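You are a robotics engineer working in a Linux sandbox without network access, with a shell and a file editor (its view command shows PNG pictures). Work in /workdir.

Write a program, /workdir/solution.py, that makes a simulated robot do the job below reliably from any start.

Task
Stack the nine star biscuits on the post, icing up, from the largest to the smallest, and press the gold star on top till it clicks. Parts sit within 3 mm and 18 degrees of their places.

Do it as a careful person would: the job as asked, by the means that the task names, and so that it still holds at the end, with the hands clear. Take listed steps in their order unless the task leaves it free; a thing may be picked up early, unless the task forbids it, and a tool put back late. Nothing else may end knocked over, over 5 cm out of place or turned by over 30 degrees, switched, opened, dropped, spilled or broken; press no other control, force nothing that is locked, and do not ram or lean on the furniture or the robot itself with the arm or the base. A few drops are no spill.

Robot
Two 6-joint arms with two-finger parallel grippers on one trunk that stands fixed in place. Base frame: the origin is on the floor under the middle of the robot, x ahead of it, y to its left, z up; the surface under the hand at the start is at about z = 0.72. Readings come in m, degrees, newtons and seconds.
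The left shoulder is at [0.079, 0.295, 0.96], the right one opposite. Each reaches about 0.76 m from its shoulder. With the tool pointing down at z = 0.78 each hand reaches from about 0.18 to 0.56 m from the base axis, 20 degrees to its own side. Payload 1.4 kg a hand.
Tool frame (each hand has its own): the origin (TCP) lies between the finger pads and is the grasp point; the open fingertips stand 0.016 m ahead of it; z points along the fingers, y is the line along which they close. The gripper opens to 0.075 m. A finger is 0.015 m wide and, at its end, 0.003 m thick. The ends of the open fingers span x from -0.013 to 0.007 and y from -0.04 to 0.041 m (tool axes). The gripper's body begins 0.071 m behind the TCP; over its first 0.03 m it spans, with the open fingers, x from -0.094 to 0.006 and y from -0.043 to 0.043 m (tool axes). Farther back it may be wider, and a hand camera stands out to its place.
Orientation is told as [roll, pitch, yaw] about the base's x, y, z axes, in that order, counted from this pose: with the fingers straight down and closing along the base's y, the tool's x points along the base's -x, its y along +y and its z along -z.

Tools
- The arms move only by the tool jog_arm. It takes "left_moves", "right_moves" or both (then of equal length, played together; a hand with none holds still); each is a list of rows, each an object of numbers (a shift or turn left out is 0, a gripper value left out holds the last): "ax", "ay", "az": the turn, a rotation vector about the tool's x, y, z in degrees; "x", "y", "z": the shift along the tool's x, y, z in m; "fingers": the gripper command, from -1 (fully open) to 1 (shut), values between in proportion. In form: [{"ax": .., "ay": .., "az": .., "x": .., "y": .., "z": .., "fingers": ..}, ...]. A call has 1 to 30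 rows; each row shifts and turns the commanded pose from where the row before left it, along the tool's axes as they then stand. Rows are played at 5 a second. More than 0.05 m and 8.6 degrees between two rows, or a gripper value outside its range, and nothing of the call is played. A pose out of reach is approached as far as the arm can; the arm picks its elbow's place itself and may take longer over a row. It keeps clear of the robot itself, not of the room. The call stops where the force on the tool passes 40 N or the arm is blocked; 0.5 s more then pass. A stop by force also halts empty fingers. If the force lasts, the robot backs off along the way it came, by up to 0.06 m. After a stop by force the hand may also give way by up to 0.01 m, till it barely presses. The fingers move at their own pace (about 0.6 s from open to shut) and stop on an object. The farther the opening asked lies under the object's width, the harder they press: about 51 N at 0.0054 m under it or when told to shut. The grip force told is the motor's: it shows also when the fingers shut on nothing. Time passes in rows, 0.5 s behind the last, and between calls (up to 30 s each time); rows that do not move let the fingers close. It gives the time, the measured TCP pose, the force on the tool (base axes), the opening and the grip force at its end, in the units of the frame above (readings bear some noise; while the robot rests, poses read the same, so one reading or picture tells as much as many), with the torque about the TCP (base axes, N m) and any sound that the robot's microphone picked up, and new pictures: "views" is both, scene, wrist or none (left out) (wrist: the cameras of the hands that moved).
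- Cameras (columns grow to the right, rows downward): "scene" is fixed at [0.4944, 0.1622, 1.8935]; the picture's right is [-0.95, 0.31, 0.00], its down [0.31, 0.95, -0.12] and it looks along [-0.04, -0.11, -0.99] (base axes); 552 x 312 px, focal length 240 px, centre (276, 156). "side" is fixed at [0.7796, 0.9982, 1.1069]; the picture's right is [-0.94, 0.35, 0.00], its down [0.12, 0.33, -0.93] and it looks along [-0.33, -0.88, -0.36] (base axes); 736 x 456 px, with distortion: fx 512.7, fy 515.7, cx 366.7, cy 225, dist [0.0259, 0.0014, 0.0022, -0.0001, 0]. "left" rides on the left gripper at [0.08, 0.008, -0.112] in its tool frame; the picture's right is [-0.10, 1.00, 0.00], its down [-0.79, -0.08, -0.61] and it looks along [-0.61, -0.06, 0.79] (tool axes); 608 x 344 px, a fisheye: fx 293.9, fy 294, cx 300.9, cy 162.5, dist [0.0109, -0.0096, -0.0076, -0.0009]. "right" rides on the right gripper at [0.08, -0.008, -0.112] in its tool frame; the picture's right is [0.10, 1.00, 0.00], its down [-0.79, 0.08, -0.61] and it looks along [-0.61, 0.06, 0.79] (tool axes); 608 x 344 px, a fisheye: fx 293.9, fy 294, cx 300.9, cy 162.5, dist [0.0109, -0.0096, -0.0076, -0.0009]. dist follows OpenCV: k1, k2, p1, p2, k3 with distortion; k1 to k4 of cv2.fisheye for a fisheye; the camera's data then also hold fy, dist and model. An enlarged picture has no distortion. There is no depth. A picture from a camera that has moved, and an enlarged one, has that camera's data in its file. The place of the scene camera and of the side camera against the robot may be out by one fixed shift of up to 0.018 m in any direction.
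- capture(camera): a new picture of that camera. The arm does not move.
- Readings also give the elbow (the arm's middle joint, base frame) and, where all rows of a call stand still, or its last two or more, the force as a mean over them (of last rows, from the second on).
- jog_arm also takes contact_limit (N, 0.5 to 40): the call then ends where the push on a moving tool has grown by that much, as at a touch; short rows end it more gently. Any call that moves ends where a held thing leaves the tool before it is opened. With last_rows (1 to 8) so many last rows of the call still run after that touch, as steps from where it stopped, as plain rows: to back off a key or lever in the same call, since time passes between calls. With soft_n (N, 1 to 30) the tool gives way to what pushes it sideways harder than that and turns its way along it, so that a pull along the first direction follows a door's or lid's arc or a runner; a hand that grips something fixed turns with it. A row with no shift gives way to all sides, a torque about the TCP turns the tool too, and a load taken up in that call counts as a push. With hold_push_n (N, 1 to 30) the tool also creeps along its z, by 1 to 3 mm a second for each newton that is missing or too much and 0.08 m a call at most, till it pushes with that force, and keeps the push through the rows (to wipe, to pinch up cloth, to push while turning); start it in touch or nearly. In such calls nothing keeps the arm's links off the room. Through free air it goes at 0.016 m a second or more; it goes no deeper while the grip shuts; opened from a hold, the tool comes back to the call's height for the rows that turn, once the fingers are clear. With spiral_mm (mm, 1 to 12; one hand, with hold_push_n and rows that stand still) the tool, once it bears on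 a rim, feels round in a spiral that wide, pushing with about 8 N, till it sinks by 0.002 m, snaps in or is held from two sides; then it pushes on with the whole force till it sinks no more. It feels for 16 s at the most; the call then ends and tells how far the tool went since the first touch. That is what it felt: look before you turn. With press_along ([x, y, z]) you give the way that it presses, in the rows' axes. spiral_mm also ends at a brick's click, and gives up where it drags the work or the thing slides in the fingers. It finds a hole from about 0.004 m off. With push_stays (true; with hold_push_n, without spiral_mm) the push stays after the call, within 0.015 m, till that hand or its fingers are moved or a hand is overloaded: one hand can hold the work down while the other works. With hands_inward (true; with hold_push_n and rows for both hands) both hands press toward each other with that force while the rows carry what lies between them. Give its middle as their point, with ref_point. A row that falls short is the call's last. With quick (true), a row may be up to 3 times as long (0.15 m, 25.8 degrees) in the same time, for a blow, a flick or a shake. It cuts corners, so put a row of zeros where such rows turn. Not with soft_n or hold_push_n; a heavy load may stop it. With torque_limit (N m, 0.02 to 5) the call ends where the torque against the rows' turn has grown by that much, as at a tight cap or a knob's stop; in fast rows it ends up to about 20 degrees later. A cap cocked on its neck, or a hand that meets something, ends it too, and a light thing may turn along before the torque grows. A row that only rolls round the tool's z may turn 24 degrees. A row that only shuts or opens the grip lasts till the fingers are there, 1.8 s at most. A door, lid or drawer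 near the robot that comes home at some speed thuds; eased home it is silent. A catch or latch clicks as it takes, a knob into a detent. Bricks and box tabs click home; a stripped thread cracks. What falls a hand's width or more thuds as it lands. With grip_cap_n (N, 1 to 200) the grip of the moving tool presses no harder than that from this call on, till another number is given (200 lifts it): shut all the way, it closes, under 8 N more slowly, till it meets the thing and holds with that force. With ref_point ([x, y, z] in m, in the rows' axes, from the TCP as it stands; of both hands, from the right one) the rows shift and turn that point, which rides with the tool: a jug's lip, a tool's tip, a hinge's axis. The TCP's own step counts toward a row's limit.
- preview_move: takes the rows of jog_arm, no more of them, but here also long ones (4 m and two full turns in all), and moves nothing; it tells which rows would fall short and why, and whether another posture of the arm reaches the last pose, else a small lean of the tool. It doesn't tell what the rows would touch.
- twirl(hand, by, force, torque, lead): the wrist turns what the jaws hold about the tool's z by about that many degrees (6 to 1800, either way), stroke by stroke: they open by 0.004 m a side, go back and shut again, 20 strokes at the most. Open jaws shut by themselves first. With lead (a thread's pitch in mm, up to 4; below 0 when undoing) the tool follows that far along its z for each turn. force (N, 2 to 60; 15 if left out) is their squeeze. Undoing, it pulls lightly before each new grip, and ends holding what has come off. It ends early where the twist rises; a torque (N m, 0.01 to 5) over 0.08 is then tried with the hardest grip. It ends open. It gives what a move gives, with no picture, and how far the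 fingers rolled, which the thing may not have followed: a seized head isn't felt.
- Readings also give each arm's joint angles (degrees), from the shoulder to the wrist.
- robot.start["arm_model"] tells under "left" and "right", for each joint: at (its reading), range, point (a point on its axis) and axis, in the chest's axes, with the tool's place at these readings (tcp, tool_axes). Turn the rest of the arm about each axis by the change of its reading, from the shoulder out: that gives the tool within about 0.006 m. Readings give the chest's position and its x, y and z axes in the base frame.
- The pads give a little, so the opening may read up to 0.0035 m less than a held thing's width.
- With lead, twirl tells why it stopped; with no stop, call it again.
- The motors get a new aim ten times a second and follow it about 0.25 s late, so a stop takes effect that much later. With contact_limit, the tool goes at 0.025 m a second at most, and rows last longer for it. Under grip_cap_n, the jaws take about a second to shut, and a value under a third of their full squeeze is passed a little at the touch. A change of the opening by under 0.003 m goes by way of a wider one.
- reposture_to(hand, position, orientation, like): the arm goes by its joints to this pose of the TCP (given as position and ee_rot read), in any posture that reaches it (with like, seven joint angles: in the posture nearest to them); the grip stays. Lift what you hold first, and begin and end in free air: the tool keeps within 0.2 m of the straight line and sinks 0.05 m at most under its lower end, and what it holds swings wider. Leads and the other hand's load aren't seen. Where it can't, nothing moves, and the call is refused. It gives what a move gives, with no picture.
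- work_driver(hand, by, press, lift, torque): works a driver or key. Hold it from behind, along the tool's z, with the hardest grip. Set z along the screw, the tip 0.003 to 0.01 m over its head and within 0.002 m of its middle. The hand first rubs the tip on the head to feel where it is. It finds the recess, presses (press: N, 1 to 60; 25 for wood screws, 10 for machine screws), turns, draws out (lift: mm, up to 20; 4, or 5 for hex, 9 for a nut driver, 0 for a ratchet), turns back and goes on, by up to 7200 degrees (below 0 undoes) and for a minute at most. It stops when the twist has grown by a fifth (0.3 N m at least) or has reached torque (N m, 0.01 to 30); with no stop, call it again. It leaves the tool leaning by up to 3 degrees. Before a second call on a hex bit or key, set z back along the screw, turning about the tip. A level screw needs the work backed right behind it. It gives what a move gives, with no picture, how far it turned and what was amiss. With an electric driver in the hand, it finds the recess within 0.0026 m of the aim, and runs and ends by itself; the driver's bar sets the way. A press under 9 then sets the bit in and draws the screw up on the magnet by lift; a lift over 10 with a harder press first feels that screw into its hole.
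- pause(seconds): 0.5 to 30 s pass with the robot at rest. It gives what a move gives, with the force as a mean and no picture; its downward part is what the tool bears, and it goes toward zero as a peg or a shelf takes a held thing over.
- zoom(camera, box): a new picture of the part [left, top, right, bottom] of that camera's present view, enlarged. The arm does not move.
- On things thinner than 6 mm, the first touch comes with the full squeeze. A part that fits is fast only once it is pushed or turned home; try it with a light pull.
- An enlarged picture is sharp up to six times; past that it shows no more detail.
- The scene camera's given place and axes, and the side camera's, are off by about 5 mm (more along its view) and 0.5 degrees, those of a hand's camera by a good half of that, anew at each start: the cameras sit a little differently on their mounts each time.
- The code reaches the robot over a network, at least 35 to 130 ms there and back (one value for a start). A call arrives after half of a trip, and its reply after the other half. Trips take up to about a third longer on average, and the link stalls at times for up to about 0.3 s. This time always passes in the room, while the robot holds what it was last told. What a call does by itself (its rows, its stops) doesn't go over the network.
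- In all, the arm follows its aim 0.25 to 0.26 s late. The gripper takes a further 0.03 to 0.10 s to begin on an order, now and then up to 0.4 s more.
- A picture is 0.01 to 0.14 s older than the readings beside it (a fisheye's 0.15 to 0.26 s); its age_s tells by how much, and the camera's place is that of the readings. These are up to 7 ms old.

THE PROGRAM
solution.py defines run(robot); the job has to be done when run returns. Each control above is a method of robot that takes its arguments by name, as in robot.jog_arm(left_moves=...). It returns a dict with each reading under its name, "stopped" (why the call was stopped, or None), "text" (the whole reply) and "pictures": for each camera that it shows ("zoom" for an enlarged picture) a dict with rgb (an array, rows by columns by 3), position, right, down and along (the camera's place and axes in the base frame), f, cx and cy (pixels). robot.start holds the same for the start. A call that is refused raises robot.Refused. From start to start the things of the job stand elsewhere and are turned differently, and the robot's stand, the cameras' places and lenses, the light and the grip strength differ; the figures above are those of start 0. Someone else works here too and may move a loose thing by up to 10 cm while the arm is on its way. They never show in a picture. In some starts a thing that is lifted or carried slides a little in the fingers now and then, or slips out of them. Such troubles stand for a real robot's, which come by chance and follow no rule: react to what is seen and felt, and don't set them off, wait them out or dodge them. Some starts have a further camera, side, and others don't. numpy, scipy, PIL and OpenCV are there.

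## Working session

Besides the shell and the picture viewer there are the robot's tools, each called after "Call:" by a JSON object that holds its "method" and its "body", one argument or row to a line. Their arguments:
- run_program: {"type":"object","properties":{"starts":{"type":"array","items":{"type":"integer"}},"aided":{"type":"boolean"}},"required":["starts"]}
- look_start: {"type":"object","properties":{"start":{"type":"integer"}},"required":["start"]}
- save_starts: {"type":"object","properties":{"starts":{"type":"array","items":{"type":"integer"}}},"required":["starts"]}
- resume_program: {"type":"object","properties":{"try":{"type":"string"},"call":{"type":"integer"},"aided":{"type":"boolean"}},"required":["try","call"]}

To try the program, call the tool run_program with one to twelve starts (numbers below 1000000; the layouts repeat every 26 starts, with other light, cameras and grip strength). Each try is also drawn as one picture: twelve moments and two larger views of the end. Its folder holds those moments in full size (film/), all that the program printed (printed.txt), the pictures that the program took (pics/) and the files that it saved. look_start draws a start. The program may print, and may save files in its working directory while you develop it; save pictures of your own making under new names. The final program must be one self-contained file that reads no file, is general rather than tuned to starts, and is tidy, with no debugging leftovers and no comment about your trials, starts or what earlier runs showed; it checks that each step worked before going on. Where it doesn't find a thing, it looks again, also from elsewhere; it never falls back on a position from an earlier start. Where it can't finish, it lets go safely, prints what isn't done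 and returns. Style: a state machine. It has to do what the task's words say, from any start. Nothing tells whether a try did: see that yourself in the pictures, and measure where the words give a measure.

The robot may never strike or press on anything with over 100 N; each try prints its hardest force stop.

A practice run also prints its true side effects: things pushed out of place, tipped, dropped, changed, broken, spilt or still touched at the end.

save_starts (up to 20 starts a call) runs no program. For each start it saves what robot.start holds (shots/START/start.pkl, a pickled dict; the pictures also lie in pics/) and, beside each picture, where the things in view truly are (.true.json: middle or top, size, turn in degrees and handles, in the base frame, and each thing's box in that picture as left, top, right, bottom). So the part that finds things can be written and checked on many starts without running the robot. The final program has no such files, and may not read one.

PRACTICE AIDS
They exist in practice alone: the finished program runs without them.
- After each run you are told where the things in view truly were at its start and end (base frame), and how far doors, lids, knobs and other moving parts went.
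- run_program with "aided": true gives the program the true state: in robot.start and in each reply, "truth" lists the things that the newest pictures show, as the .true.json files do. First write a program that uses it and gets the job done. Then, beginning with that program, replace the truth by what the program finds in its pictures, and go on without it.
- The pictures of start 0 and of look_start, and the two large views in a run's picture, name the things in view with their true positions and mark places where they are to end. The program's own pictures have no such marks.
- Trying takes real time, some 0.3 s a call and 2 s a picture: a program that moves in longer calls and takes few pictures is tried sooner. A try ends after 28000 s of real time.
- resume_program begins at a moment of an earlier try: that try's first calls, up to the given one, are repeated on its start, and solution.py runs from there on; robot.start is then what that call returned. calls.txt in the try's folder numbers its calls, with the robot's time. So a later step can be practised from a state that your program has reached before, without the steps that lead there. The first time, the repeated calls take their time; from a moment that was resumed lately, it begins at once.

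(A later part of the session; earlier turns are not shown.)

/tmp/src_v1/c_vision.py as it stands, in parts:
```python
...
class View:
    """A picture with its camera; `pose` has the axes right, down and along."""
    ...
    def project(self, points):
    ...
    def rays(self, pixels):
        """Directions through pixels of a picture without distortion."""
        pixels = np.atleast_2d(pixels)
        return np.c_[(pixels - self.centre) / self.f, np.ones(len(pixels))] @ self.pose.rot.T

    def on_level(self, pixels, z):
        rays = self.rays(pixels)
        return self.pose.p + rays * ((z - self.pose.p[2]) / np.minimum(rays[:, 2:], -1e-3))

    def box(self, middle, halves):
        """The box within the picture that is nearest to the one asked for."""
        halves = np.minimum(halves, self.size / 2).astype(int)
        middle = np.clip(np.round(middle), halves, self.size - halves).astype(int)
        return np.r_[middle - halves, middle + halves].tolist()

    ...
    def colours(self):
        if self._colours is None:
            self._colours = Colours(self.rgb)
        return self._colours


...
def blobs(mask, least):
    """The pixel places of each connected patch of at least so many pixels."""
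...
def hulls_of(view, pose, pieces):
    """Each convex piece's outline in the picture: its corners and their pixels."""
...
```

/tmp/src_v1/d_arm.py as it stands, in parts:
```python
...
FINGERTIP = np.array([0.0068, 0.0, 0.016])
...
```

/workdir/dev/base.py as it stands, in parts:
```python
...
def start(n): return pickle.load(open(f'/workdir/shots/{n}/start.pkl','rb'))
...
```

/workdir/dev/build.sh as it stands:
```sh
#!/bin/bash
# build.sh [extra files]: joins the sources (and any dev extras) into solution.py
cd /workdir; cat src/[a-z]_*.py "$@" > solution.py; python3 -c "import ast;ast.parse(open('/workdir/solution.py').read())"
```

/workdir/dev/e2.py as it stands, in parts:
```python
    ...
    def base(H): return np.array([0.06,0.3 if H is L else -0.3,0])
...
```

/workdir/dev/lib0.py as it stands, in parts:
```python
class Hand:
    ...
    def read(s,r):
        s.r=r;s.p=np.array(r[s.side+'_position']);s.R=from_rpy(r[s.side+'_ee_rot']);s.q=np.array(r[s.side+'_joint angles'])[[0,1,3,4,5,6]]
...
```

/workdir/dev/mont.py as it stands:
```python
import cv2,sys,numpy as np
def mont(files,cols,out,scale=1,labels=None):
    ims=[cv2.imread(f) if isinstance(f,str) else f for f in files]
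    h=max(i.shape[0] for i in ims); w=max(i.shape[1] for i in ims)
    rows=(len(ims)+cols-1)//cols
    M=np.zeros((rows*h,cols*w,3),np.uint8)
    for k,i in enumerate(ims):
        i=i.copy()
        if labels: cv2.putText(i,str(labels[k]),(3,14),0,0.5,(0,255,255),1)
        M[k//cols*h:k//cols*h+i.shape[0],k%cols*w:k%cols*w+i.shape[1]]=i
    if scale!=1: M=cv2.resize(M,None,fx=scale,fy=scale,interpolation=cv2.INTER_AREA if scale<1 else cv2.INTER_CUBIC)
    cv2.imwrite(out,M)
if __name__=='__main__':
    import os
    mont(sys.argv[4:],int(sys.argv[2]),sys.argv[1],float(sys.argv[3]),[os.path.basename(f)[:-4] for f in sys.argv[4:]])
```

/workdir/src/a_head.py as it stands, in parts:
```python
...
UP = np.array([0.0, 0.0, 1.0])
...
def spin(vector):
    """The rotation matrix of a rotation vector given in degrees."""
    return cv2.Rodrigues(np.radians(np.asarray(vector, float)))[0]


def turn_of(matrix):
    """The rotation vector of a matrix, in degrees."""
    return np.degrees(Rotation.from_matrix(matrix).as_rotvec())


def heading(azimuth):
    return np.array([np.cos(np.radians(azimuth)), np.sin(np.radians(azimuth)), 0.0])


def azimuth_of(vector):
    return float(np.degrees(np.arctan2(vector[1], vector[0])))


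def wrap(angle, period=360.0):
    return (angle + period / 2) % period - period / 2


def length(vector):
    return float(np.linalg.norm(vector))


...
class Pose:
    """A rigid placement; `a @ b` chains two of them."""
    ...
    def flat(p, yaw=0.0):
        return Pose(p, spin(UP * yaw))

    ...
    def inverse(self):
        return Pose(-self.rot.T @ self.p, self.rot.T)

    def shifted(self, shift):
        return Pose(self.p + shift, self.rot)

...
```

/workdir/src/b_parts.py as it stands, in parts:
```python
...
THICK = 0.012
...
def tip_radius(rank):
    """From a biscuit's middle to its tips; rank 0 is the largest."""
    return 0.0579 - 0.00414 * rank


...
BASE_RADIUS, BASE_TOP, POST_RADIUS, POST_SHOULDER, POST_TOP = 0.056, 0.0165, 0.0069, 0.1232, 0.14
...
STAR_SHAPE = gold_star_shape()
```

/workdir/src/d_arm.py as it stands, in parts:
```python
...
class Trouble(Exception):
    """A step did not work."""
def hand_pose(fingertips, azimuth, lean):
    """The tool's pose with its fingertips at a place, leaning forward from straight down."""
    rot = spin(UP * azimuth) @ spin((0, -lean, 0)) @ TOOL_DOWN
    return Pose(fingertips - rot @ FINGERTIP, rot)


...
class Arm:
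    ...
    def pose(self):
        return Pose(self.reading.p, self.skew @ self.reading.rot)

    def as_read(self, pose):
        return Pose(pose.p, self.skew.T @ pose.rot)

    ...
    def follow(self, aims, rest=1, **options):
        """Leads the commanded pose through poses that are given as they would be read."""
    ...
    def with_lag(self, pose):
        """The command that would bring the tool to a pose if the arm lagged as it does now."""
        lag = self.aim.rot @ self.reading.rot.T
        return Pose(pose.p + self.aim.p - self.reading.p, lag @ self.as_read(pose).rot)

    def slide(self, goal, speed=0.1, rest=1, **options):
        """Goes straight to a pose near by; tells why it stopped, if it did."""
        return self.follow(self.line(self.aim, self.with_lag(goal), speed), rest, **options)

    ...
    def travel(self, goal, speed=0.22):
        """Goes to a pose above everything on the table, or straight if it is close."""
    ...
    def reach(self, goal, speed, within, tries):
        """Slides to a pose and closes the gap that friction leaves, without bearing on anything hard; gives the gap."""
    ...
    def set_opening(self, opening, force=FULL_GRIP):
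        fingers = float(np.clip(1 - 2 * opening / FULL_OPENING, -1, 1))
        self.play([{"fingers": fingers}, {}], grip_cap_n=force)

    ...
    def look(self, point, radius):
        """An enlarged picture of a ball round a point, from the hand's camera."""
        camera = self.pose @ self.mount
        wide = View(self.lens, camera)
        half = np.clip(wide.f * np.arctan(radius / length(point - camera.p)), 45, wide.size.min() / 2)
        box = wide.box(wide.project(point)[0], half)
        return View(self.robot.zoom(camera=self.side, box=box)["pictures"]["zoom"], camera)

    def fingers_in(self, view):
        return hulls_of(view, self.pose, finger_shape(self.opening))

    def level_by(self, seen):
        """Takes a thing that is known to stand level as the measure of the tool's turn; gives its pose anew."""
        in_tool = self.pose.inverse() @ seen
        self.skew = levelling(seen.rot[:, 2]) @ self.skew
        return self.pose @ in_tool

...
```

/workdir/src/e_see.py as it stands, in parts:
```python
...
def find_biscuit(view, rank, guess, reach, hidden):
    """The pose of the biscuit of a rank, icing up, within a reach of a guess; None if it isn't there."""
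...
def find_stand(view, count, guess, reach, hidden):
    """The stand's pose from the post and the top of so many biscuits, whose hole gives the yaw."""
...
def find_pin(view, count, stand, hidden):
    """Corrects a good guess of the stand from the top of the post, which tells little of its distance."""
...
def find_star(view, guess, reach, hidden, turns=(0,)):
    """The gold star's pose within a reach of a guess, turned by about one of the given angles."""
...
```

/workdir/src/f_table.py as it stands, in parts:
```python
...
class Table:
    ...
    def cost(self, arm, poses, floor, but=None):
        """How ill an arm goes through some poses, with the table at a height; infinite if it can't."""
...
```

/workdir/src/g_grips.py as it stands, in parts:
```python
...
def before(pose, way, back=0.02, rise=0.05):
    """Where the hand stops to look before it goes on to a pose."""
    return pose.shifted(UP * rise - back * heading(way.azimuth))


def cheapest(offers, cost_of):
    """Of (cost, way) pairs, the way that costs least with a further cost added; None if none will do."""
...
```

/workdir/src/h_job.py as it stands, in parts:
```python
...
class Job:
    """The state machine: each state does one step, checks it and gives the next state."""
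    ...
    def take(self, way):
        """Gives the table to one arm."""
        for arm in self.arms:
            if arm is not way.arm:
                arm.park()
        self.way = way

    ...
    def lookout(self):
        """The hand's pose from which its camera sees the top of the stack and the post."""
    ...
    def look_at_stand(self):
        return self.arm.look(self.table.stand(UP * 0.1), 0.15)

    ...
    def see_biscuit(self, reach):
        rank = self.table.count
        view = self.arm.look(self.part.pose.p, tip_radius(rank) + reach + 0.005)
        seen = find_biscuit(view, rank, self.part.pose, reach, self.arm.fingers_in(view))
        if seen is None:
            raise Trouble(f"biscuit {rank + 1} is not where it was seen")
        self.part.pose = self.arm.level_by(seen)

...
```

View /tmp/m.png

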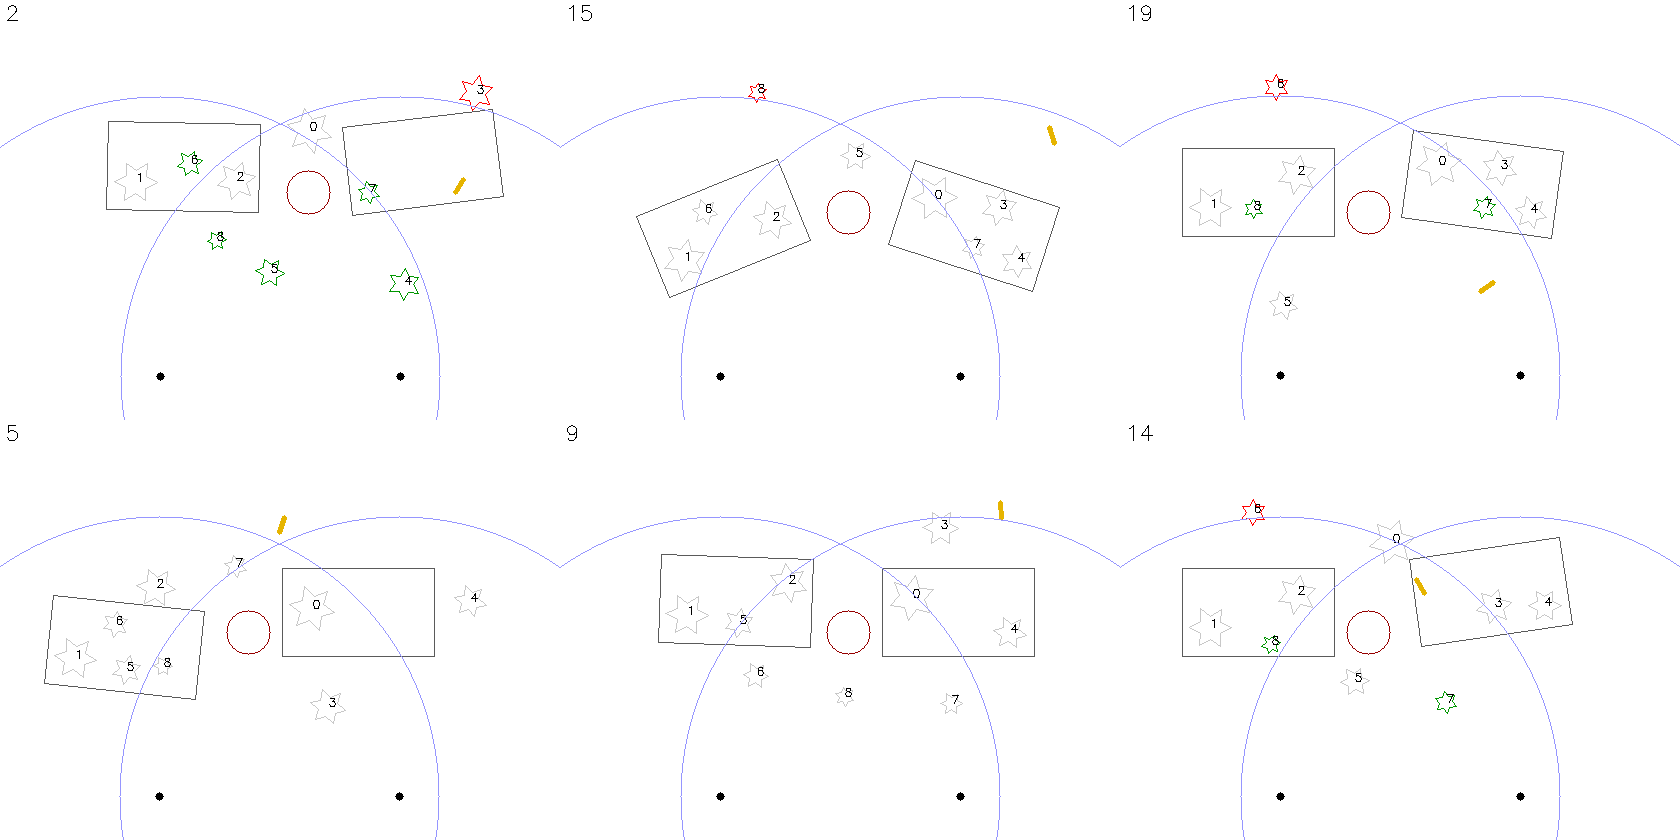

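```bash
cd /workdir; cat > dev/x2.py <<'E'
def side(J,p,half=40):
    if 'side' in J.robot.start['pictures']:
        w=View(J.robot.start['pictures']['side']);J.robot.zoom(camera='side',box=w.box(w.project(p)[0],np.array([half*1.6,half])))
def gf(a): return f"{a.opening*1000:.1f}/{a.reply.get(a.side+'_finger_force')}"
def fetch_test(J,part,rank):
    T=J.table;J.part=part;R=tip_radius(rank)
    def plan(corner,short,down):
        offers=[]
        for arm,lean,six in itertools.product(J.arms,(52,48,44),(0,-1,1)):
            out=azimuth_of(part.pose.p-arm.chain.shoulder);offers.append(((52-lean)/2+(arm is not J.arm)*0.5,Way(arm,out+wrap(corner-out,60)+60*six,lean,short)))
        P=lambda w:hand_pose(part.pose.p-w.short*heading(w.azimuth)-UP*down,w.azimuth,w.lean)
        w=cheapest(offers,lambda w:T.cost(w.arm,[P(w),P(w).shifted(-0.015*heading(w.azimuth)),before(P(w),w)],part.pose.p[2]-THICK,part))
        if w is None: raise Trouble('no way')
        J.take(w);return w,lambda:P(w)
    def see(reach):
        o=part.pose;T.count=rank
        try: J.see_biscuit(reach)
        finally: T.count=0
        return (spin(-UP*J.way.azimuth)@(part.pose.p-o.p))*1000,round(wrap(part.pose.yaw-o.yaw,60))
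    def come(corner,short,down,opening):
        w,P=plan(corner,short,down);a=w.arm;a.travel(before(P(),w,0.005,0.04));a.set_opening(opening);see(0.04)
        a.reach(before(P(),w,0,0.02),0.08,0.003,1);see(0.01);return w,a,P()
    def lifted(a,w):
        held=a.pose.inverse()@part.pose
        a.slide(a.pose.shifted(UP*0.035),0.06,2);view=a.look((a.pose@held).p,R+0.02);s=find_biscuit(view,rank,a.pose@held,0,a.fingers_in(view))
        print('     lifted',gf(a),None if s is None else ((s.p-(a.pose@held).p)*1000,round(s.tilt)))
    # top press
    w,a,g=come(part.pose.yaw,0.72*R,0,0.0)
    a.reach(g.shifted(UP*0.003),0.03,0.001,2);l0=a.aim.p[2]-a.reading.p[2];tr=[]
    for i in range(4):
        a.follow([a.aim.shifted(-UP*0.004)]);tr.append((round((a.pose.p[2]-g.p[2])*1000,1),round(a.force[2],1)))
    a.follow([a.aim.shifted(-0.003*i*heading(w.azimuth)) for i in range(1,6)]);went=(a.pose.p-g.p)@heading(w.azimuth)
    a.reach(before(g,w,0.015,0.03),0.06,0.004,1);print(f'R{rank} press L{w.lean}',tr,'hand',round(went*1000),'moved',*see(0.02))
    # two points
    w,a,g=come(part.pose.yaw+30,0.8*R+0.002,0.009,min(0.075,R+0.02))
    a.reach(g,0.03,0.001,4);a.set_opening(0,1);print(f'R{rank} two L{w.lean}',gf(a),'R',round(R*1000,1));lifted(a,w)
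    a.reach(g.shifted(UP*0.001),0.03,0.002,2);a.set_opening(min(0.075,R+0.02),1);a.reach(before(g,w,0.0,0.03),0.06,0.004,1);print('     moved',*see(0.02))
    # one point
    w,a,g=come(part.pose.yaw,R-0.002,0.009,0.026)
    a.reach(g,0.03,0.001,4);a.set_opening(0,1);o=gf(a)
    a.slide(a.pose.shifted(-0.012*heading(w.azimuth)),0.03);print(f'R{rank} one L{w.lean}',o,'dragged',gf(a));part.pose=part.pose.shifted((a.pose.p-g.p)*(1,1,0));g=a.pose
    a.set_opening(0,12);print('     cap12',gf(a));lifted(a,w)
    a.reach(g.shifted(UP*0.001),0.03,0.002,2);a.set_opening(0.026,12);a.reach(before(g,w,0.0,0.03),0.06,0.004,1);print('     moved',*see(0.02))
def star_hand(J,z):
    turned=(hand_pose(np.zeros(3),J.way.azimuth,J.way.lean)@J.held).yaw
    return Pose.flat(J.table.stand.p+UP*z,turned)@J.held.inverse()
def held_star(J,view):
    arm=J.arm;f=arm.fingers_in(view);s=find_star(view,arm.pose@J.held,0,f)
    if s is not None: J.held=arm.pose.inverse()@s
    return f+hulls_of(view,arm.pose@J.held,STAR_SHAPE)
def push(J,limit=0.05,step=0.003):
    arm=J.arm;start=arm.pose;a0=arm.aim.p-arm.reading.p;arm.heard=''
    for i in range(22):
        st=arm.follow([arm.with_lag(Pose([*start.p[:2],arm.pose.p[2]-step],start.rot))])
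        b=arm.pose@J.held if J.held else Pose(arm.pose(FINGERTIP))
        print('   push',(b.p-J.table.stand.p)*1000,'lag',(arm.aim.p-arm.reading.p-a0)*1000,'turn',turn_of(arm.pose.rot@start.rot.T),'F',arm.force)
        if st or 'click' in arm.heard or length(arm.aim.p-arm.reading.p-a0)>limit or abs(arm.force[2])>34: break
def carry_star(J):
    arm,T=J.arm,J.table;J.way=J.way._replace(azimuth=azimuth_of(T.stand.p-arm.chain.shoulder))
    arm.travel(J.lookout().shifted(UP*0.01),0.16);view=J.look_at_stand()
    T.stand=arm.level_by(find_stand(view,0,T.stand,0.05,held_star(J,view)))
    arm.slide(star_hand(J,POST_TOP+0.02),rest=2)
    for i in range(4):
        view=arm.look(T.stand(UP*(POST_TOP+0.008)),0.035);s=find_pin(view,0,T.stand,held_star(J,view))
        T.stand=Pose.flat(s(UP*POST_TOP)-UP*POST_TOP,T.stand.yaw);e=(arm.pose@J.held).p-T.stand(UP*POST_TOP);print('   off',e*1000)
        if i and length(e[:2])<0.001: break
        arm.reach(star_hand(J,POST_TOP+0.005),0.03,0.0007,3)
    side(J,T.stand(UP*0.15))
    print('   lower',arm.reach(star_hand(J,POST_TOP-0.004),0.02,0.001,2))
    view=arm.look(T.stand(UP*POST_TOP),0.035);held_star(J,view);side(J,T.stand(UP*0.15))
    push(J);view=arm.look(T.stand(UP*POST_TOP),0.035);held_star(J,view);side(J,T.stand(UP*0.15))
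    arm.follow([arm.as_read(arm.pose).shifted(UP*0.002)],2)
    star=arm.pose@J.held;arm.set_opening(0.04);J.held=None
    view=arm.look(T.stand(UP*POST_TOP),0.035);star=find_star(view,star,0,arm.fingers_in(view));print('   released at',star and ((star.p-T.stand.p)*1000,star.tilt));side(J,T.stand(UP*0.15))
    arm.slide(arm.pose.shifted(UP*0.05));side(J,T.stand(UP*0.15));T.bare=[]
    return J.tests
def tests(J):
    for rank,p in enumerate(sorted(J.table.biscuits,key=lambda p:p.rank)):
        if rank in (0,1,3,6,8):
            try: fetch_test(J,p,rank)
            except Trouble as e:
                print(rank,e);J.arm.set_opening(0.06,1);J.arm.slide(J.arm.pose.shifted(UP*0.05))
Job.carry_star=carry_star;Job.tests=tests
Job.choose=lambda J:J.choose_star
_h=Job.holding
Job.holding=lambda J:0.003<J.arm.opening<0.011
SETBACKS=2
E
dev/build.sh dev/wrap.py dev/x2.py
```

```text
(no output)
```

Call:
{"method": "run_program", "body": {
  "starts": [0,21,1]
}}

```text
start 0: the program ran to its end; ended at 62 s after 44 calls; force stops 0; side effects: star finial is still touched; picture: runs/022_start0/film.png
truly, at the start (base frame, m): iced star biscuit middle [0.564, -0.09, 0.73], turned -65.0 degrees; iced star biscuit middle [0.552, 0.522, 0.73], turned 134.0 degrees; iced star biscuit middle [0.641, 0.096, 0.726], turned -124.0 degrees; iced star biscuit middle [0.517, -0.297, 0.73], turned 68.0 degrees; iced star biscuit middle [0.376, -0.348, 0.726], turned 50.0 degrees; iced star biscuit middle [0.432, 0.364, 0.73], turned 14.0 degrees; iced star biscuit middle [0.525, 0.307, 0.73], turned 69.0 degrees; iced star biscuit middle [0.359, -0.002, 0.726], turned 46.0 degrees; iced star biscuit middle [0.436, 0.26, 0.73], turned 63.0 degrees;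 gold star finial middle [0.645, -0.346, 0.747], turned -88.0 degrees; biscuit tree stand middle [0.47, 0.08, 0.79], turned -90.0 degrees; baking sheet middle [0.474, 0.409, 0.724], turned -104.0 degrees; baking sheet middle [0.539, -0.208, 0.724], turned -85.0 degrees
truly, at the end (base frame, m): iced star biscuit middle [0.564, -0.09, 0.73], turned -65.0 degrees; iced star biscuit middle [0.552, 0.522, 0.73], turned 134.0 degrees; iced star biscuit middle [0.641, 0.096, 0.726], turned -124.0 degrees; iced star biscuit middle [0.517, -0.297, 0.73], turned 68.0 degrees; iced star biscuit middle [0.376, -0.348, 0.726], turned 50.0 degrees; iced star biscuit middle [0.432, 0.364, 0.73], turned 14.0 degrees; iced star biscuit middle [0.525, 0.307, 0.73], turned 69.0 degrees; iced star biscuit middle [0.359, -0.002, 0.726], turned 46.0 degrees; iced star biscuit middle [0.436, 0.26, 0.73], turned 63.0 degrees; gold star finial middle [0.104, -0.541, 0.976], turned -89.0 degrees; biscuit tree stand middle [0.47, 0.08, 0.79], turned -90.0 degrees; baking sheet middle [0.474, 0.409, 0.724], turned -104.0 degrees; baking sheet middle [0.539, -0.208, 0.724], turned -85.0 degrees
0s prepare k=0 left az=0 lean=0.0 short=0 open=74.9 calls=0
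   calibrate left True [ 2.4  0.4 -4.2]
   calibrate right True [-3.1 -1.7  8.7]
16s survey k=0 left az=0 lean=0.0 short=0 open=74.9 calls=6
   stand [462.3  86.3 720. ] ranks [0.24, 1.14, 2.37, 3.33, 4.28, 5.17, 6.07, 7.09, 7.91] bare [(680, 0.83, [0.63, -0.34])]
16s inspect k=0 left az=0 lean=0.0 short=0 open=74.9 calls=13
   [0] stand [0.83, 0.91] 224 [  4.  -11.9   7.3] [-2.4 -0.2  0. ]
   [1] yaw [0.96] 385 28.69607661985221
22s choose_star k=0 left az=-28 lean=30 short=0 open=74.9 calls=16
   [2] star [0.91] 210 [17.7 -2.6  7.7] [ 1.  -4.3 88.8]
33s approach_star k=0 right az=-4 lean=36 short=30 open=55.1 calls=20
   [3] star [0.99] 211 [ 3.5 -2.  -0.8] [-0.7 -2.5 -0. ]
39s pick_star k=0 right az=-61 lean=40 short=0 open=55.1 calls=23
   settle left [1.6 0.  6.6]
   [4] star [0.92] 209 [ 1.3 -1.1  0.8] [0.1 0.1 0.2]
   settle left [ 1.5 -1.8  5.4]
pick_star: the fingers did not take the gold star flat
51s survey k=0 right az=-61 lean=40 short=0 open=14.4 calls=34
   stand [466.1  76.7 724.6] ranks [0.24, 1.14, 2.38, 3.35, 4.28, 5.16, 6.06, 7.09, 7.9] bare []
56s inspect k=0 right az=-61 lean=40 short=0 open=13.7 calls=41
   [5] stand [0.85, 1.0] 241 [ 0.2 -0.4 -0.7] [-0.2 -0.2  0. ]
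   [6] yaw [0.95] 384 89.11289521415605
62s choose_star k=0 left az=-29 lean=30 short=0 open=74.9 calls=44
choose_star: the gold star is not in sight
end 61.8 44

start 21: the program ran to its end; ended at 272 s after 227 calls; force stops 1, the hardest at 40 N; side effects: star biscuit1 broken; picture: runs/022_start21/film.png
truly, at the start (base frame, m): iced star biscuit middle [0.471, -0.188, 0.73], turned -50.0 degrees; iced star biscuit middle [0.519, 0.418, 0.73], turned -149.0 degrees; iced star biscuit middle [0.629, 0.198, 0.73], turned -66.0 degrees; iced star biscuit middle [0.535, -0.326, 0.73], turned -22.0 degrees; iced star biscuit middle [0.474, -0.448, 0.73], turned -18.0 degrees; iced star biscuit middle [0.524, 0.276, 0.73], turned -62.0 degrees; iced star biscuit middle [0.306, 0.025, 0.726], turned 179.0 degrees; iced star biscuit middle [0.353, -0.196, 0.73], turned -174.0 degrees; iced star biscuit middle [0.649, 0.003, 0.726], turned 175.0 degrees; gold star finial middle [0.449, -0.33, 0.747], turned -17.0 degrees; biscuit tree stand middle [0.52, -0.02, 0.79], turned -90.0 degrees; baking sheet middle [0.477, -0.308, 0.724], turned -70.0 degrees; baking sheet middle [0.578, 0.292, 0.724], turned -85.0 degrees
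truly, at the end (base frame, m): iced star biscuit middle [-3.3, 4.75, -59.994], turned -49.0 degrees; iced star biscuit middle [0.527, 0.416, 0.73], turned -148.0 degrees; iced star biscuit middle [0.628, 0.199, 0.73], turned -66.0 degrees; iced star biscuit middle [0.553, -0.32, 0.73], turned -22.0 degrees; iced star biscuit middle [0.476, -0.447, 0.73], turned -18.0 degrees; iced star biscuit middle [0.522, 0.276, 0.73], turned -61.0 degrees; iced star biscuit middle [0.306, 0.025, 0.726], turned 179.0 degrees; iced star biscuit middle [0.359, -0.193, 0.73], turned -172.0 degrees; iced star biscuit middle [0.649, 0.003, 0.726], turned 175.0 degrees; gold star finial middle [0.52, -0.02, 0.871], turned 32.0 degrees; biscuit tree stand middle [0.52, -0.02, 0.79], turned -90.0 degrees; baking sheet middle [0.482, -0.307, 0.724], turned -70.0 degrees; baking sheet middle [0.576, 0.293, 0.724], turned -85.0 degrees
/0.0 R 57.9
   [19] biscuit [0.0] 0 None
     lifted 11.7/0.1 None
   settle left [-9.4 -1.6 -9.7]
   settle left [21.2  3.7 24.4]
   [20] biscuit [0.13] 39 None
0 biscuit 1 is not where it was seen
   [21] biscuit [0.95] 341 [ 11.   -9.7 -10.1] [-1.5  2.6  1.5]
   [22] biscuit [0.92] 333 [-1.3 -0.4  0.1] [0.1 0.  0. ]
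   [23] biscuit [0.94] 337 [-1.8  0.7  0.2] [0.1 0.  0.6]
R1 press L52 [(np.float64(0.8), np.float64(1.1)), (np.float64(0.4), np.float64(1.8)), (np.float64(0.3), np.float64(1.4)), (np.float64(-0.5), np.float64(2.5))] hand -2 moved [-1.8  0.6  0.3] 1
   [24] biscuit [0.94] 338 [-0.8  3.1  1.8] [ 0.8 -0.8  0.3]
   [25] biscuit [0.74] 268 [ 0.8  1.7 -0.4] [-0.2 -0.1  0.1]
   settle left [-2.7  0.2 -1.6]
R1 two L52 56.7/3.6 R 53.8
   [26] biscuit [0.0] 0 None
     lifted 56.7/3.9 None
   [27] biscuit [0.88] 318 [-2.  -1.5  0.4] [ 0.2 -0.  -0.6]
     moved [-2.6 -0.2  0.3] -1
   [28] biscuit [0.82] 297 [ 0.7 -2.6 -2. ] [-0.9  0.9 -0.3]
   [29] biscuit [0.8] 277 [-0.4 -1.6  0.3] [-0.   0.  -0.3]
R1 one L52 0.0/21.1 dragged 0.0/20.6
     cap12 0.0/21.2
   [30] biscuit [0.0] 0 None
     lifted 0.0/20.6 None
   [31] biscuit [0.91] 326 [17.1  1.5 -0.2] [0.  0.  1.1]
     moved [17.2  0.5 -0.2] 1
   [32] biscuit [0.91] 327 [ 6.5  3.8 20.1] [-1.4  0.2  1.4]
   [33] biscuit [0.93] 336 [ 1.4  0.1 -1.5] [0.3 0.2 0. ]
   settle left [17.8  0.8 19.3]
   [34] biscuit [0.89] 237 [-3.9 -1.8 -0.6] [-0.1  0.  -0.5]
R3 press L52 [(np.float64(0.9), np.float64(0.9)), (np.float64(0.9), np.float64(1.4)), (np.float64(0.4), np.float64(1.7)), (np.float64(0.5), np.float64(2.1))] hand 4 moved [-4.1 -1.3 -0.6] 0
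   [35] biscuit [0.93] 335 [-1.   4.4 -0. ] [ 1.2  0.4 -0.1]
   [36] biscuit [0.88] 318 [ 0.5  1.4 -2.5] [0.2 0.2 0.1]
R3 two L52 48.4/3.6 R 45.5
   !! None stopped in row 5 (right hand): the held thing left the tool; the commanded pose is now the measured one
   [37] biscuit [0.0] 0 None
     lifted 32.8/0.0 None
   [38] biscuit [0.92] 332 [8.5 0.8 1.1] [-0.1 -0.1 -2. ]
     moved [7.6 3.9 1. ] -2
   [39] biscuit [0.93] 336 [-0.7 -4.1  1.9] [-1.2 -0.6  0.4]
   [40] biscuit [0.75] 271 [-0.6  1.1  0. ] [-0.3  0.   0.1]
R3 one L52 0.0/28.9 dragged 0.0/28.8
     cap12 0.0/29.0
   [41] biscuit [0.0] 0 None
     lifted 0.0/28.6 None
   [42] biscuit [0.91] 327 [23.   4.3  0.1] [ 0.2 -0.   2.7]
     moved [23.3  1.6  0.1] 3
   [43] biscuit [0.19] 68 None
6 biscuit 7 is not where it was seen
   [44] biscuit [0.39] 140 None
8 biscuit 9 is not where it was seen
end 272.2 227

start 1: the program ran to its end; ended at 61 s after 38 calls; force stops 0; side effects: none; picture: runs/022_start1/film.png
truly, at the start (base frame, m): iced star biscuit middle [0.557, -0.151, 0.73], turned -72.0 degrees; iced star biscuit middle [0.325, 0.44, 0.73], turned -9.0 degrees; iced star biscuit middle [0.482, 0.269, 0.73], turned -49.0 degrees; iced star biscuit middle [0.561, -0.319, 0.73], turned 8.0 degrees; iced star biscuit middle [0.239, -0.338, 0.726], turned 147.0 degrees; iced star biscuit middle [0.359, 0.312, 0.73], turned -45.0 degrees; iced star biscuit middle [0.446, 0.391, 0.73], turned -42.0 degrees; iced star biscuit middle [0.456, -0.241, 0.73], turned -69.0 degrees; iced star biscuit middle [0.567, -0.015, 0.726], turned 95.0 degrees; gold star finial middle [0.723, -0.191, 0.743], turned -172.0 degrees; baking sheet middle [0.406, 0.344, 0.724], turned -68.0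 degrees; biscuit tree stand middle [0.47, 0.03, 0.79], turned -90.0 degrees; baking sheet middle [0.518, -0.265, 0.724], turned -91.0 degrees
truly, at the end (base frame, m): iced star biscuit middle [0.557, -0.151, 0.73], turned -72.0 degrees; iced star biscuit middle [0.325, 0.44, 0.73], turned -9.0 degrees; iced star biscuit middle [0.482, 0.269, 0.73], turned -49.0 degrees; iced star biscuit middle [0.561, -0.319, 0.73], turned 8.0 degrees; iced star biscuit middle [0.239, -0.338, 0.726], turned 147.0 degrees; iced star biscuit middle [0.359, 0.312, 0.73], turned -45.0 degrees; iced star biscuit middle [0.446, 0.391, 0.73], turned -42.0 degrees; iced star biscuit middle [0.456, -0.241, 0.73], turned -69.0 degrees; iced star biscuit middle [0.567, -0.015, 0.726], turned 95.0 degrees; gold star finial middle [0.723, -0.191, 0.743], turned -172.0 degrees; baking sheet middle [0.518, -0.265, 0.724], turned -91.0 degrees; biscuit tree stand middle [0.47, 0.03, 0.79], turned -90.0 degrees; baking sheet middle [0.406, 0.344, 0.724], turned -68.0 degrees
0s prepare k=0 left az=0 lean=0.0 short=0 open=75.0 calls=0
   calibrate left True [ 2.2 -1.8 -3.9]
   calibrate right True [ 2.6 -0.6 -4.1]
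16s survey k=0 left az=0 lean=0.0 short=0 open=75.0 calls=6
   stand [463.7  20.2 720. ] ranks [0.03, 1.11, 2.11, 3.12, 4.12, 5.1, 5.98, 6.86, 7.8] bare [(794, 0.87, [0.71, -0.2])]
16s inspect k=0 left az=0 lean=0.0 short=0 open=75.0 calls=14
   [0] stand [0.87, 0.92] 242 [ 5.6  0.9 17.4] [-1.8 -3.3 -0. ]
   [1] yaw [0.86] 345 30.780757399312602
22s choose_star k=0 left az=-35 lean=30 short=0 open=75.0 calls=17
   [2] star [0.23] 48 None
choose_star: the gold star does not stand where it was seen
35s survey k=0 right az=8 lean=36 short=60 open=55.0 calls=21
   stand [466.4  22.7 730.7] ranks [0.03, 1.11, 2.1, 3.13, 4.13, 5.09, 5.99, 6.86, 7.79] bare [(797, 0.86, [0.71, -0.2])]
42s inspect k=0 right az=8 lean=36 short=60 open=55.0 calls=31
   [3] stand [0.89, 0.97] 251 [0.1 0.7 0.2] [-0.1 -0.   0. ]
   [4] yaw [0.84] 341 31.195737183588392
48s choose_star k=0 left az=-34 lean=30 short=0 open=75.0 calls=34
   [5] star [0.21] 42 None
choose_star: the gold star does not stand where it was seen
end 60.9 38
```

```bash
cd /workdir; head -70 runs/022_start21/printed.txt | cut -c1-220; python3 dev/mont.py /tmp/m.png 3 1 runs/022_start1/ov_002.jpg runs/022_start0/ov_00[34].jpg runs/022_start21/ov_04[34].jpg runs/022_start21/ov_025.jpg; ls runs/022_start21/pics | grep png | head -60 | tr '\n' ' '
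```

```text
0s prepare k=0 left az=0 lean=0.0 short=0 open=74.9 calls=0
   calibrate left True [-1.3  0.6  3.9]
   calibrate right True [ 1.9  2.3 -0.7]
16s survey k=0 left az=0 lean=0.0 short=0 open=74.9 calls=6
   stand [508.5 -18.7 720. ] ranks [-0.11, 0.91, 1.9, 3.01, 3.98, 4.95, 5.92, 6.77, 7.73] bare [(733, 0.99, [0.44, -0.33])]
16s inspect k=0 left az=0 lean=0.0 short=0 open=74.9 calls=16
   [0] stand [0.84, 0.92] 222 [ 7.5 14.9 23.6] [ 3.5 -3.7  0. ]
   [1] yaw [0.92] 378 38.149636996446574
22s choose_star k=0 right az=32 lean=30 short=0 open=74.9 calls=19
   [2] star [0.81] 175 [11.6 -2.6 15.9] [ -3.    4.4 164. ]
27s approach_star k=0 right az=-5 lean=36 short=30 open=55.1 calls=22
   [3] star [0.7] 168 [-0.3  3.6 -0.8] [-0.5  0.5  1.6]
31s pick_star k=0 right az=-16 lean=32 short=0 open=55.1 calls=25
   [4] star [0.72] 189 [ 1.2 -0.8 -1.2] [ 1.1  0.3 -1.7]
   settle left [ 2.6 -0.3  2. ]
   [5] star [0.9] 101 [3.8 2.7 1.3] [ 0.2 -1.2 19.6]
   [6] stand [0.86, 1.0] 244 [-1.7  4.1  2.8] [ 2.9  0.7 -0. ]
   [7] star [0.97] 102 [-1.1 -0.8  0.9] [-0.2  0.1 -0. ]
   [8] pin [1.0] 309 [ 4.  -3.5  1.9] [-0.1  0.2 -7.2]
   off [-4.1  4.  20.5]
   settle left [-0.2  0.3 -1.8]
   [9] star [0.9] 95 [ 0.1  0.  -0.1] [-0.   0.1  0. ]
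   [10] pin [1.0] 240 [ 0.1 -0.2 -0.1] [-0.2 -0.1 -7. ]
   off [ 0.2 -0.1  6.9]
   settle left [-1.2 -0.3  1.5]
   lower 0.0019699091147762564
   [11] star [0.82] 86 [-0.  0.  0.] [ 0.1 -0.1 -0.1]
   push [  1.5   0.7 134.3] lag [-0.1 -0.3 -2.8] turn [0. 0. 0.] F [0.2 0.1 0. ]
   push [  1.5   0.8 133.6] lag [-0.2 -0.6 -5.1] turn [ 0.1 -0.1  0. ] F [ 0.5 -0.1  0.1]
   push [  1.6   0.6 132. ] lag [-0.4 -0.7 -6.5] turn [ 0.1 -0.1  0. ] F [ 0.1  0.7 -0.5]
   push [  1.9   0.4 128.7] lag [-0.8 -0.6 -6.2] turn [ 0.1 -0.2  0. ] F [0.6 0.6 1.3]
   push [  1.7   0.4 127.9] lag [-1.1 -0.5 -8.4] turn [ 0.1 -0.1  0. ] F [-0.1 -0.2  0.5]
   push [  1.5   1.1 127.9] lag [ -1.2  -1.1 -11.4] turn [ 0.1 -0.1  0. ] F [-0.2 -0.4  1.8]
   !! snap None
   push [  1.7   1.2 126.9] lag [ -1.5  -1.8 -13.4] turn [ 0.2 -0.1  0.1] F [-0.9  1.2  3.8]
   push [  1.8   1.5 126.7] lag [ -1.7  -2.7 -16.1] turn [ 0.3 -0.4  0.1] F [ 0.3 -0.4  4.5]
   push [  1.7   1.3 126.1] lag [ -1.9  -3.4 -18.5] turn [ 0.2 -0.2 -0. ] F [-1.6 -0.3  3.7]
   push [  2.    1.2 126.3] lag [ -2.4  -4.  -21.7] turn [ 0.3 -0.2 -0.1] F [-1.   0.5  5.2]
   push [  1.9   1.1 125.9] lag [ -2.8  -4.5 -24.3] turn [ 0.3 -0.2  0. ] F [-1.4  0.3  4.7]
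   push [  2.1   1.2 125.8] lag [ -3.4  -5.1 -27.2] turn [ 0.2 -0.2 -0. ] F [-1.8  0.   6.4]
   push [  2.2   1.3 125.4] lag [ -4.1  -5.8 -29.8] turn [ 0.2 -0.2  0.1] F [-1.6 -0.9  7.3]
   push [  2.2   1.1 125. ] lag [ -4.8  -6.4 -32.4] turn [ 0.2 -0.3  0. ] F [-3.4 -1.7  5.8]
   push [  2.4   1.2 124.9] lag [ -5.6  -7.  -35.3] turn [ 0.2 -0.3  0. ] F [-2.9  0.3  8.3]
   push [  2.    1.2 124.6] lag [ -6.1  -7.7 -38. ] turn [ 0.2 -0.3  0. ] F [-2.9 -1.3  8.6]
   push [  2.3   1.4 124.4] lag [ -6.8  -8.5 -40.8] turn [ 0.2 -0.3  0. ] F [-3.1 -0.8  9.9]
   push [  2.    1.1 124.1] lag [ -7.3  -9.  -43.5] turn [ 0.3 -0.3  0.2] F [-4.2 -1.1  8.3]
   push [  2.1   1.  123.8] lag [ -7.9  -9.5 -46.2] turn [ 0.2 -0.2  0.1] F [-3.2 -1.9 10. ]
   push [  2.2   1.3 123.6] lag [ -8.6 -10.3 -49. ] turn [ 0.2 -0.3  0. ] F [-3.  -1.4 13.5]
   [12] star [0.77] 88 [ 0.   0.  -0.1] [-0.2  0.3 -0.2]
   [13] star [0.51] 109 None
   released at None
   [14] biscuit [0.94] 337 [ 5.3  7.7 21. ] [-1.8 -0.7  1.1]
   [15] biscuit [0.96] 345 [-0.3  2.9 -0.5] [0.1 0.  0.3]
   [16] biscuit [0.96] 346 [-3.5 -0.8  0.1] [0.1 0.1 0.3]
R0 press L52 [(np.float64(0.6), np.float64(1.8)), (np.float64(0.3), np.float64(2.0)), (np.float64(0.2), np.float64(1.2)), (np.float64(-0.1), np.float64(1.8))] hand 1 moved [-3.5 -0.3  0.3] 0
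   [17] biscuit [0.97] 349 [ 2.2 -7.9 -1.4] [-1.2 -1.2 -0. ]
   [18] biscuit [0.89] 321 [-0.8 -0.2 -0.4] [-0.2  0.1 -0. ]
   settle left [ 1.9  0.5 -0.6]
   !! crash stopped in row 2 (right hand): the force on the tool passed its limit at 40 N (the readings are from after the stop); the commanded pose is now the measured one
R0 two L52 51.2/0.0 R 57.9
   [19] biscuit [0.0] 0 None
     lifted 11.7/0.1 None
   settle left [-9.4 -1.6 -9.7]
   settle left [21.2  3.7 24.4]
   [20] biscuit [0.13] 39 None
0 biscuit 1 is not where it was seen
   [21] biscuit [0.95] 341 [ 11.   -9.7 -10.1] [-1.5  2.6  1.5]
   [22] biscuit [0.92] 333 [-1.3 -0.4  0.1] [0.1 0.  0. ]
   [23] biscuit [0.94] 337 [-1.8  0.7  0.2] [0.1 0.  0.6]
R1 press L52 [(np.float64(0.8), np.float64(1.1)), (np.float64(0.4), np.float64(1.8)), (np.float64(0.3), np.float64(1.4)), (np.float64(-0.5), np.float64(2.5))] hand -2 moved [-1.8  0.6  0.3] 1
000_left.png 000_right.png 000_scene.png 000_side.png 002_zoom.png 006_zoom.png 009_scene.png 010_zoom.png 011_zoom.png 012_zoom.png 013_zoom.png 014_zoom.png 015_zoom.png 016_zoom.png 017_zoom.png 018_zoom.png 021_zoom.png 022_zoom.png 026_zoom.png 029_zoom.png 032_zoom.png 043_zoom.png 045_zoom.png 051_zoom.png 052_zoom.png 056_zoom.png 057_zoom.png 082_zoom.png 083_zoom.png 086_zoom.png 087_zoom.png 090_zoom.png 093_zoom.png 097_zoom.png 109_zoom.png 113_zoom.png 115_zoom.png 125_zoom.png 131_zoom.png 139_zoom.png 143_zoom.png 155_zoom.png 159_zoom.png 161_zoom.png 170_zoom.png 176_zoom.png 179_zoom.png 181_zoom.png 189_zoom.png 195_zoom.png 200_zoom.png 203_zoom.png 212_zoom.png 215_zoom.png 217_zoom.png 225_zoom.png 229_zoom.png 233_zoom.png 235_zoom.png 245_zoom.png 
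```

View /tmp/m.png

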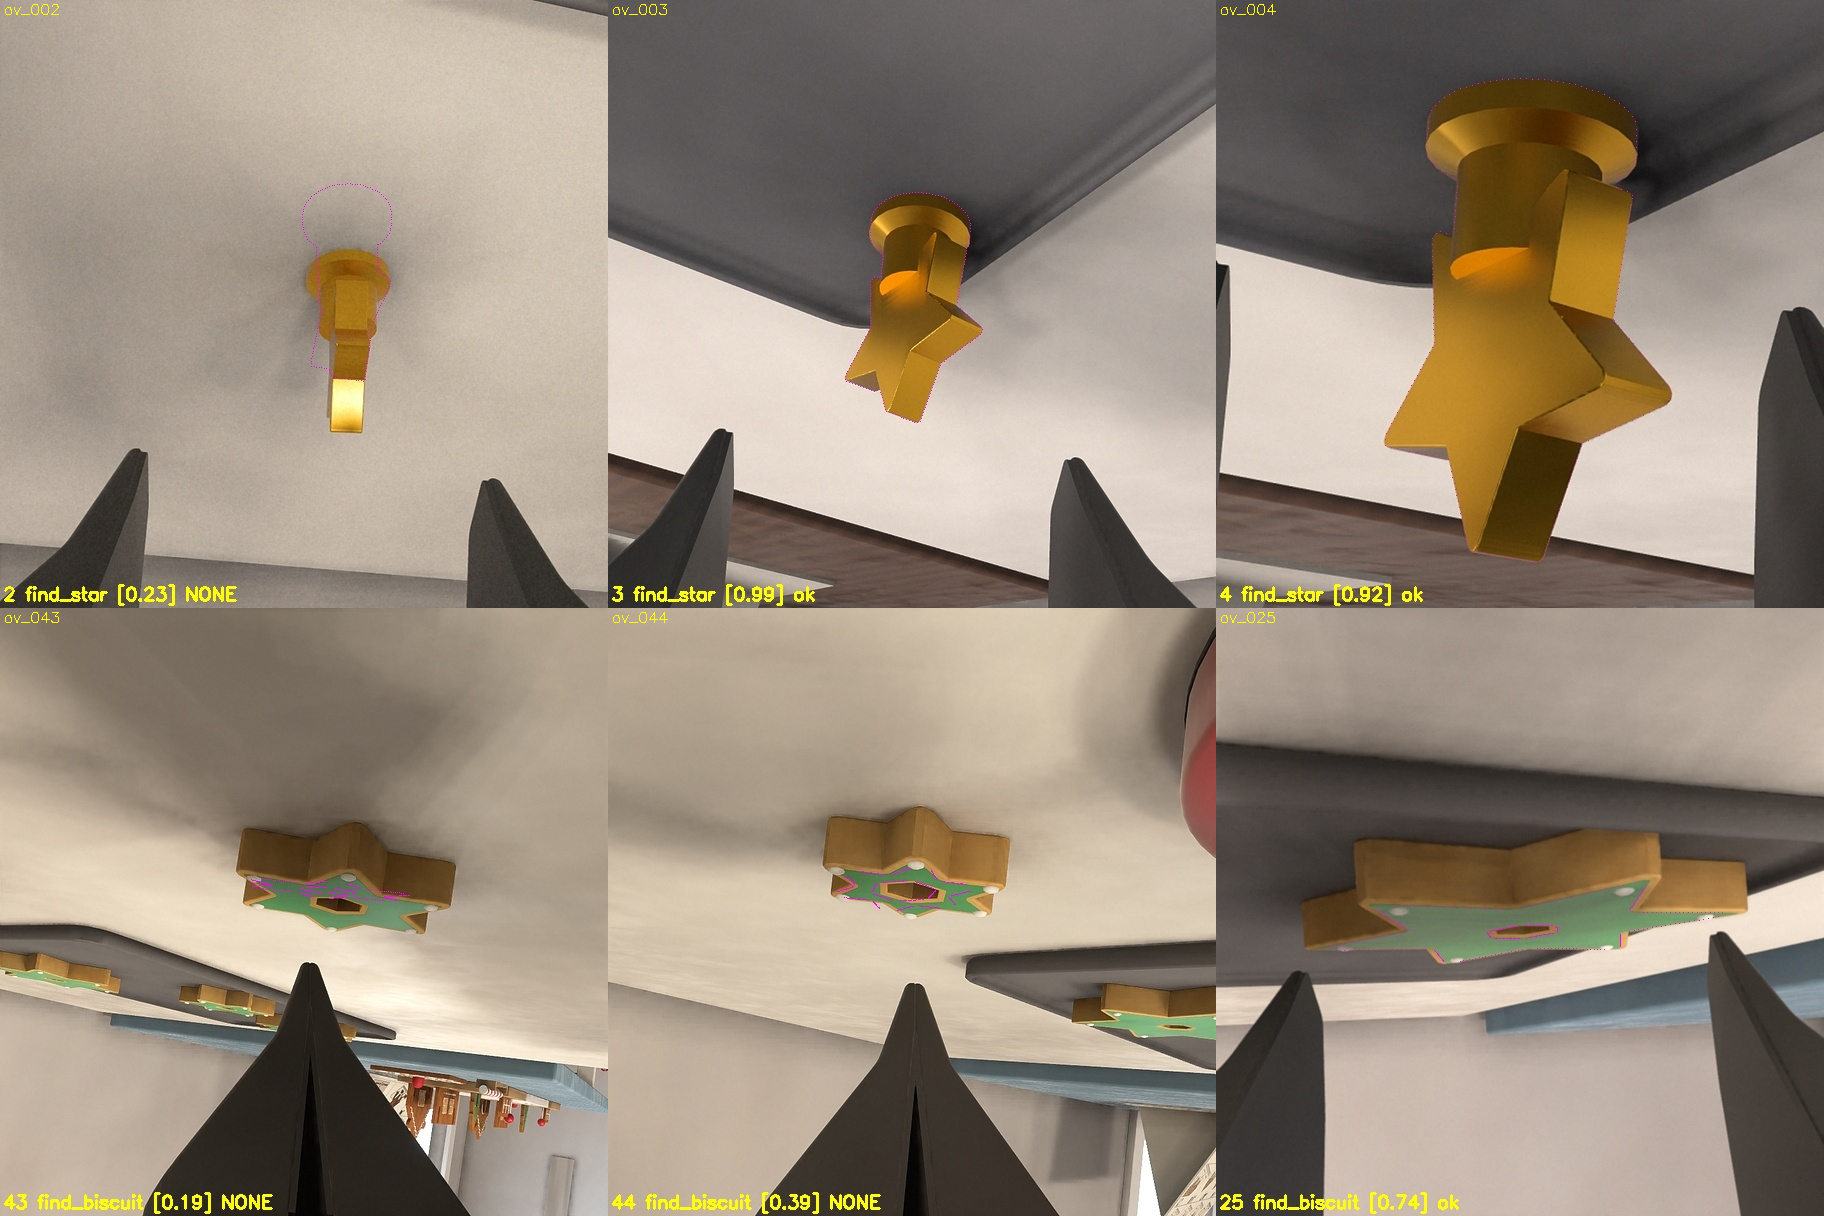

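```bash
cd /workdir; head -30 runs/022_start21/calls.txt | cut -c1-200; cat >> dev/base.py <<'E'
def look(path):
    d=pickle.load(open(path,'rb'));dec=lambda x:Pose(x[1],x[2]) if isinstance(x,tuple) and len(x)==3 and isinstance(x[0],str) else x
    v=View(dict(rgb=cv2.imdecode(d['png'],1),f=d['f'],cx=d['centre'][0],cy=d['centre'][1]),dec(d['pose']))
    return d['name'],v,[dec(x) for x in d['a']],dec(d['r'])
E
cat > /tmp/d1.py <<'E'
exec(open('/workdir/dev/base.py').read())
n,v,a,r=look('runs/022_start1/look_002.pkl');guess=a[0];middle=guess(UP*0.022)
for px in blobs(v.colours.gold>0.2,300):
    ray=v.rays(px.mean(axis=0))[0];p=v.pose.p+ray*length(middle-v.pose.p)/length(ray);print(len(px),px.mean(axis=0),(p-middle)*1000,(v.on_level(px.mean(axis=0),middle[2])[0]-middle)*1000)
g=v.colours.gold
cv2.imwrite('/tmp/m.png',np.hstack([v.rgb[...,::-1],cv2.cvtColor(np.clip(128+g*200,0,255).astype(np.uint8),cv2.COLOR_GRAY2BGR)]))
print(a[1:2],a[3:])
E
python3 /tmp/d1.py; python3 dev/mont.py /tmp/m2.png 3 0.8 runs/022_start21/pics/05[267]_zoom.png runs/022_start21/pics/08[367]_zoom.png runs/022_start21/ov_01[023].jpg
```

```text
1 3.4 s jog_arm
2 3.5 s zoom
3 7.7 s jog_arm
4 11.3 s jog_arm
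5 11.3 s zoom
6 15.6 s jog_arm
7 15.6 s capture
8 15.8 s zoom
9 15.9 s zoom
10 16.0 s zoom
11 16.1 s zoom
12 16.2 s zoom
13 16.4 s zoom
14 16.5 s zoom
15 16.6 s zoom
16 16.7 s zoom
17 22.0 s jog_arm
18 22.0 s zoom
19 22.5 s zoom
20 25.8 s jog_arm
21 27.4 s jog_arm
22 27.4 s zoom
23 30.0 s jog_arm
24 30.9 s jog_arm
25 31.0 s zoom
26 32.5 s jog_arm
27 32.6 s zoom
28 33.9 s jog_arm
29 34.8 s jog_arm
30 35.7 s jog_arm
7114 [348.7 305.3] [-3.3 10.  -1.8] [-6.   9.3  0. ]
533 [346.4 423.9] [10.  14.2 23. ] [55.6 25.6  0. ]
[0.04] [range(0, 180, 30)]
```

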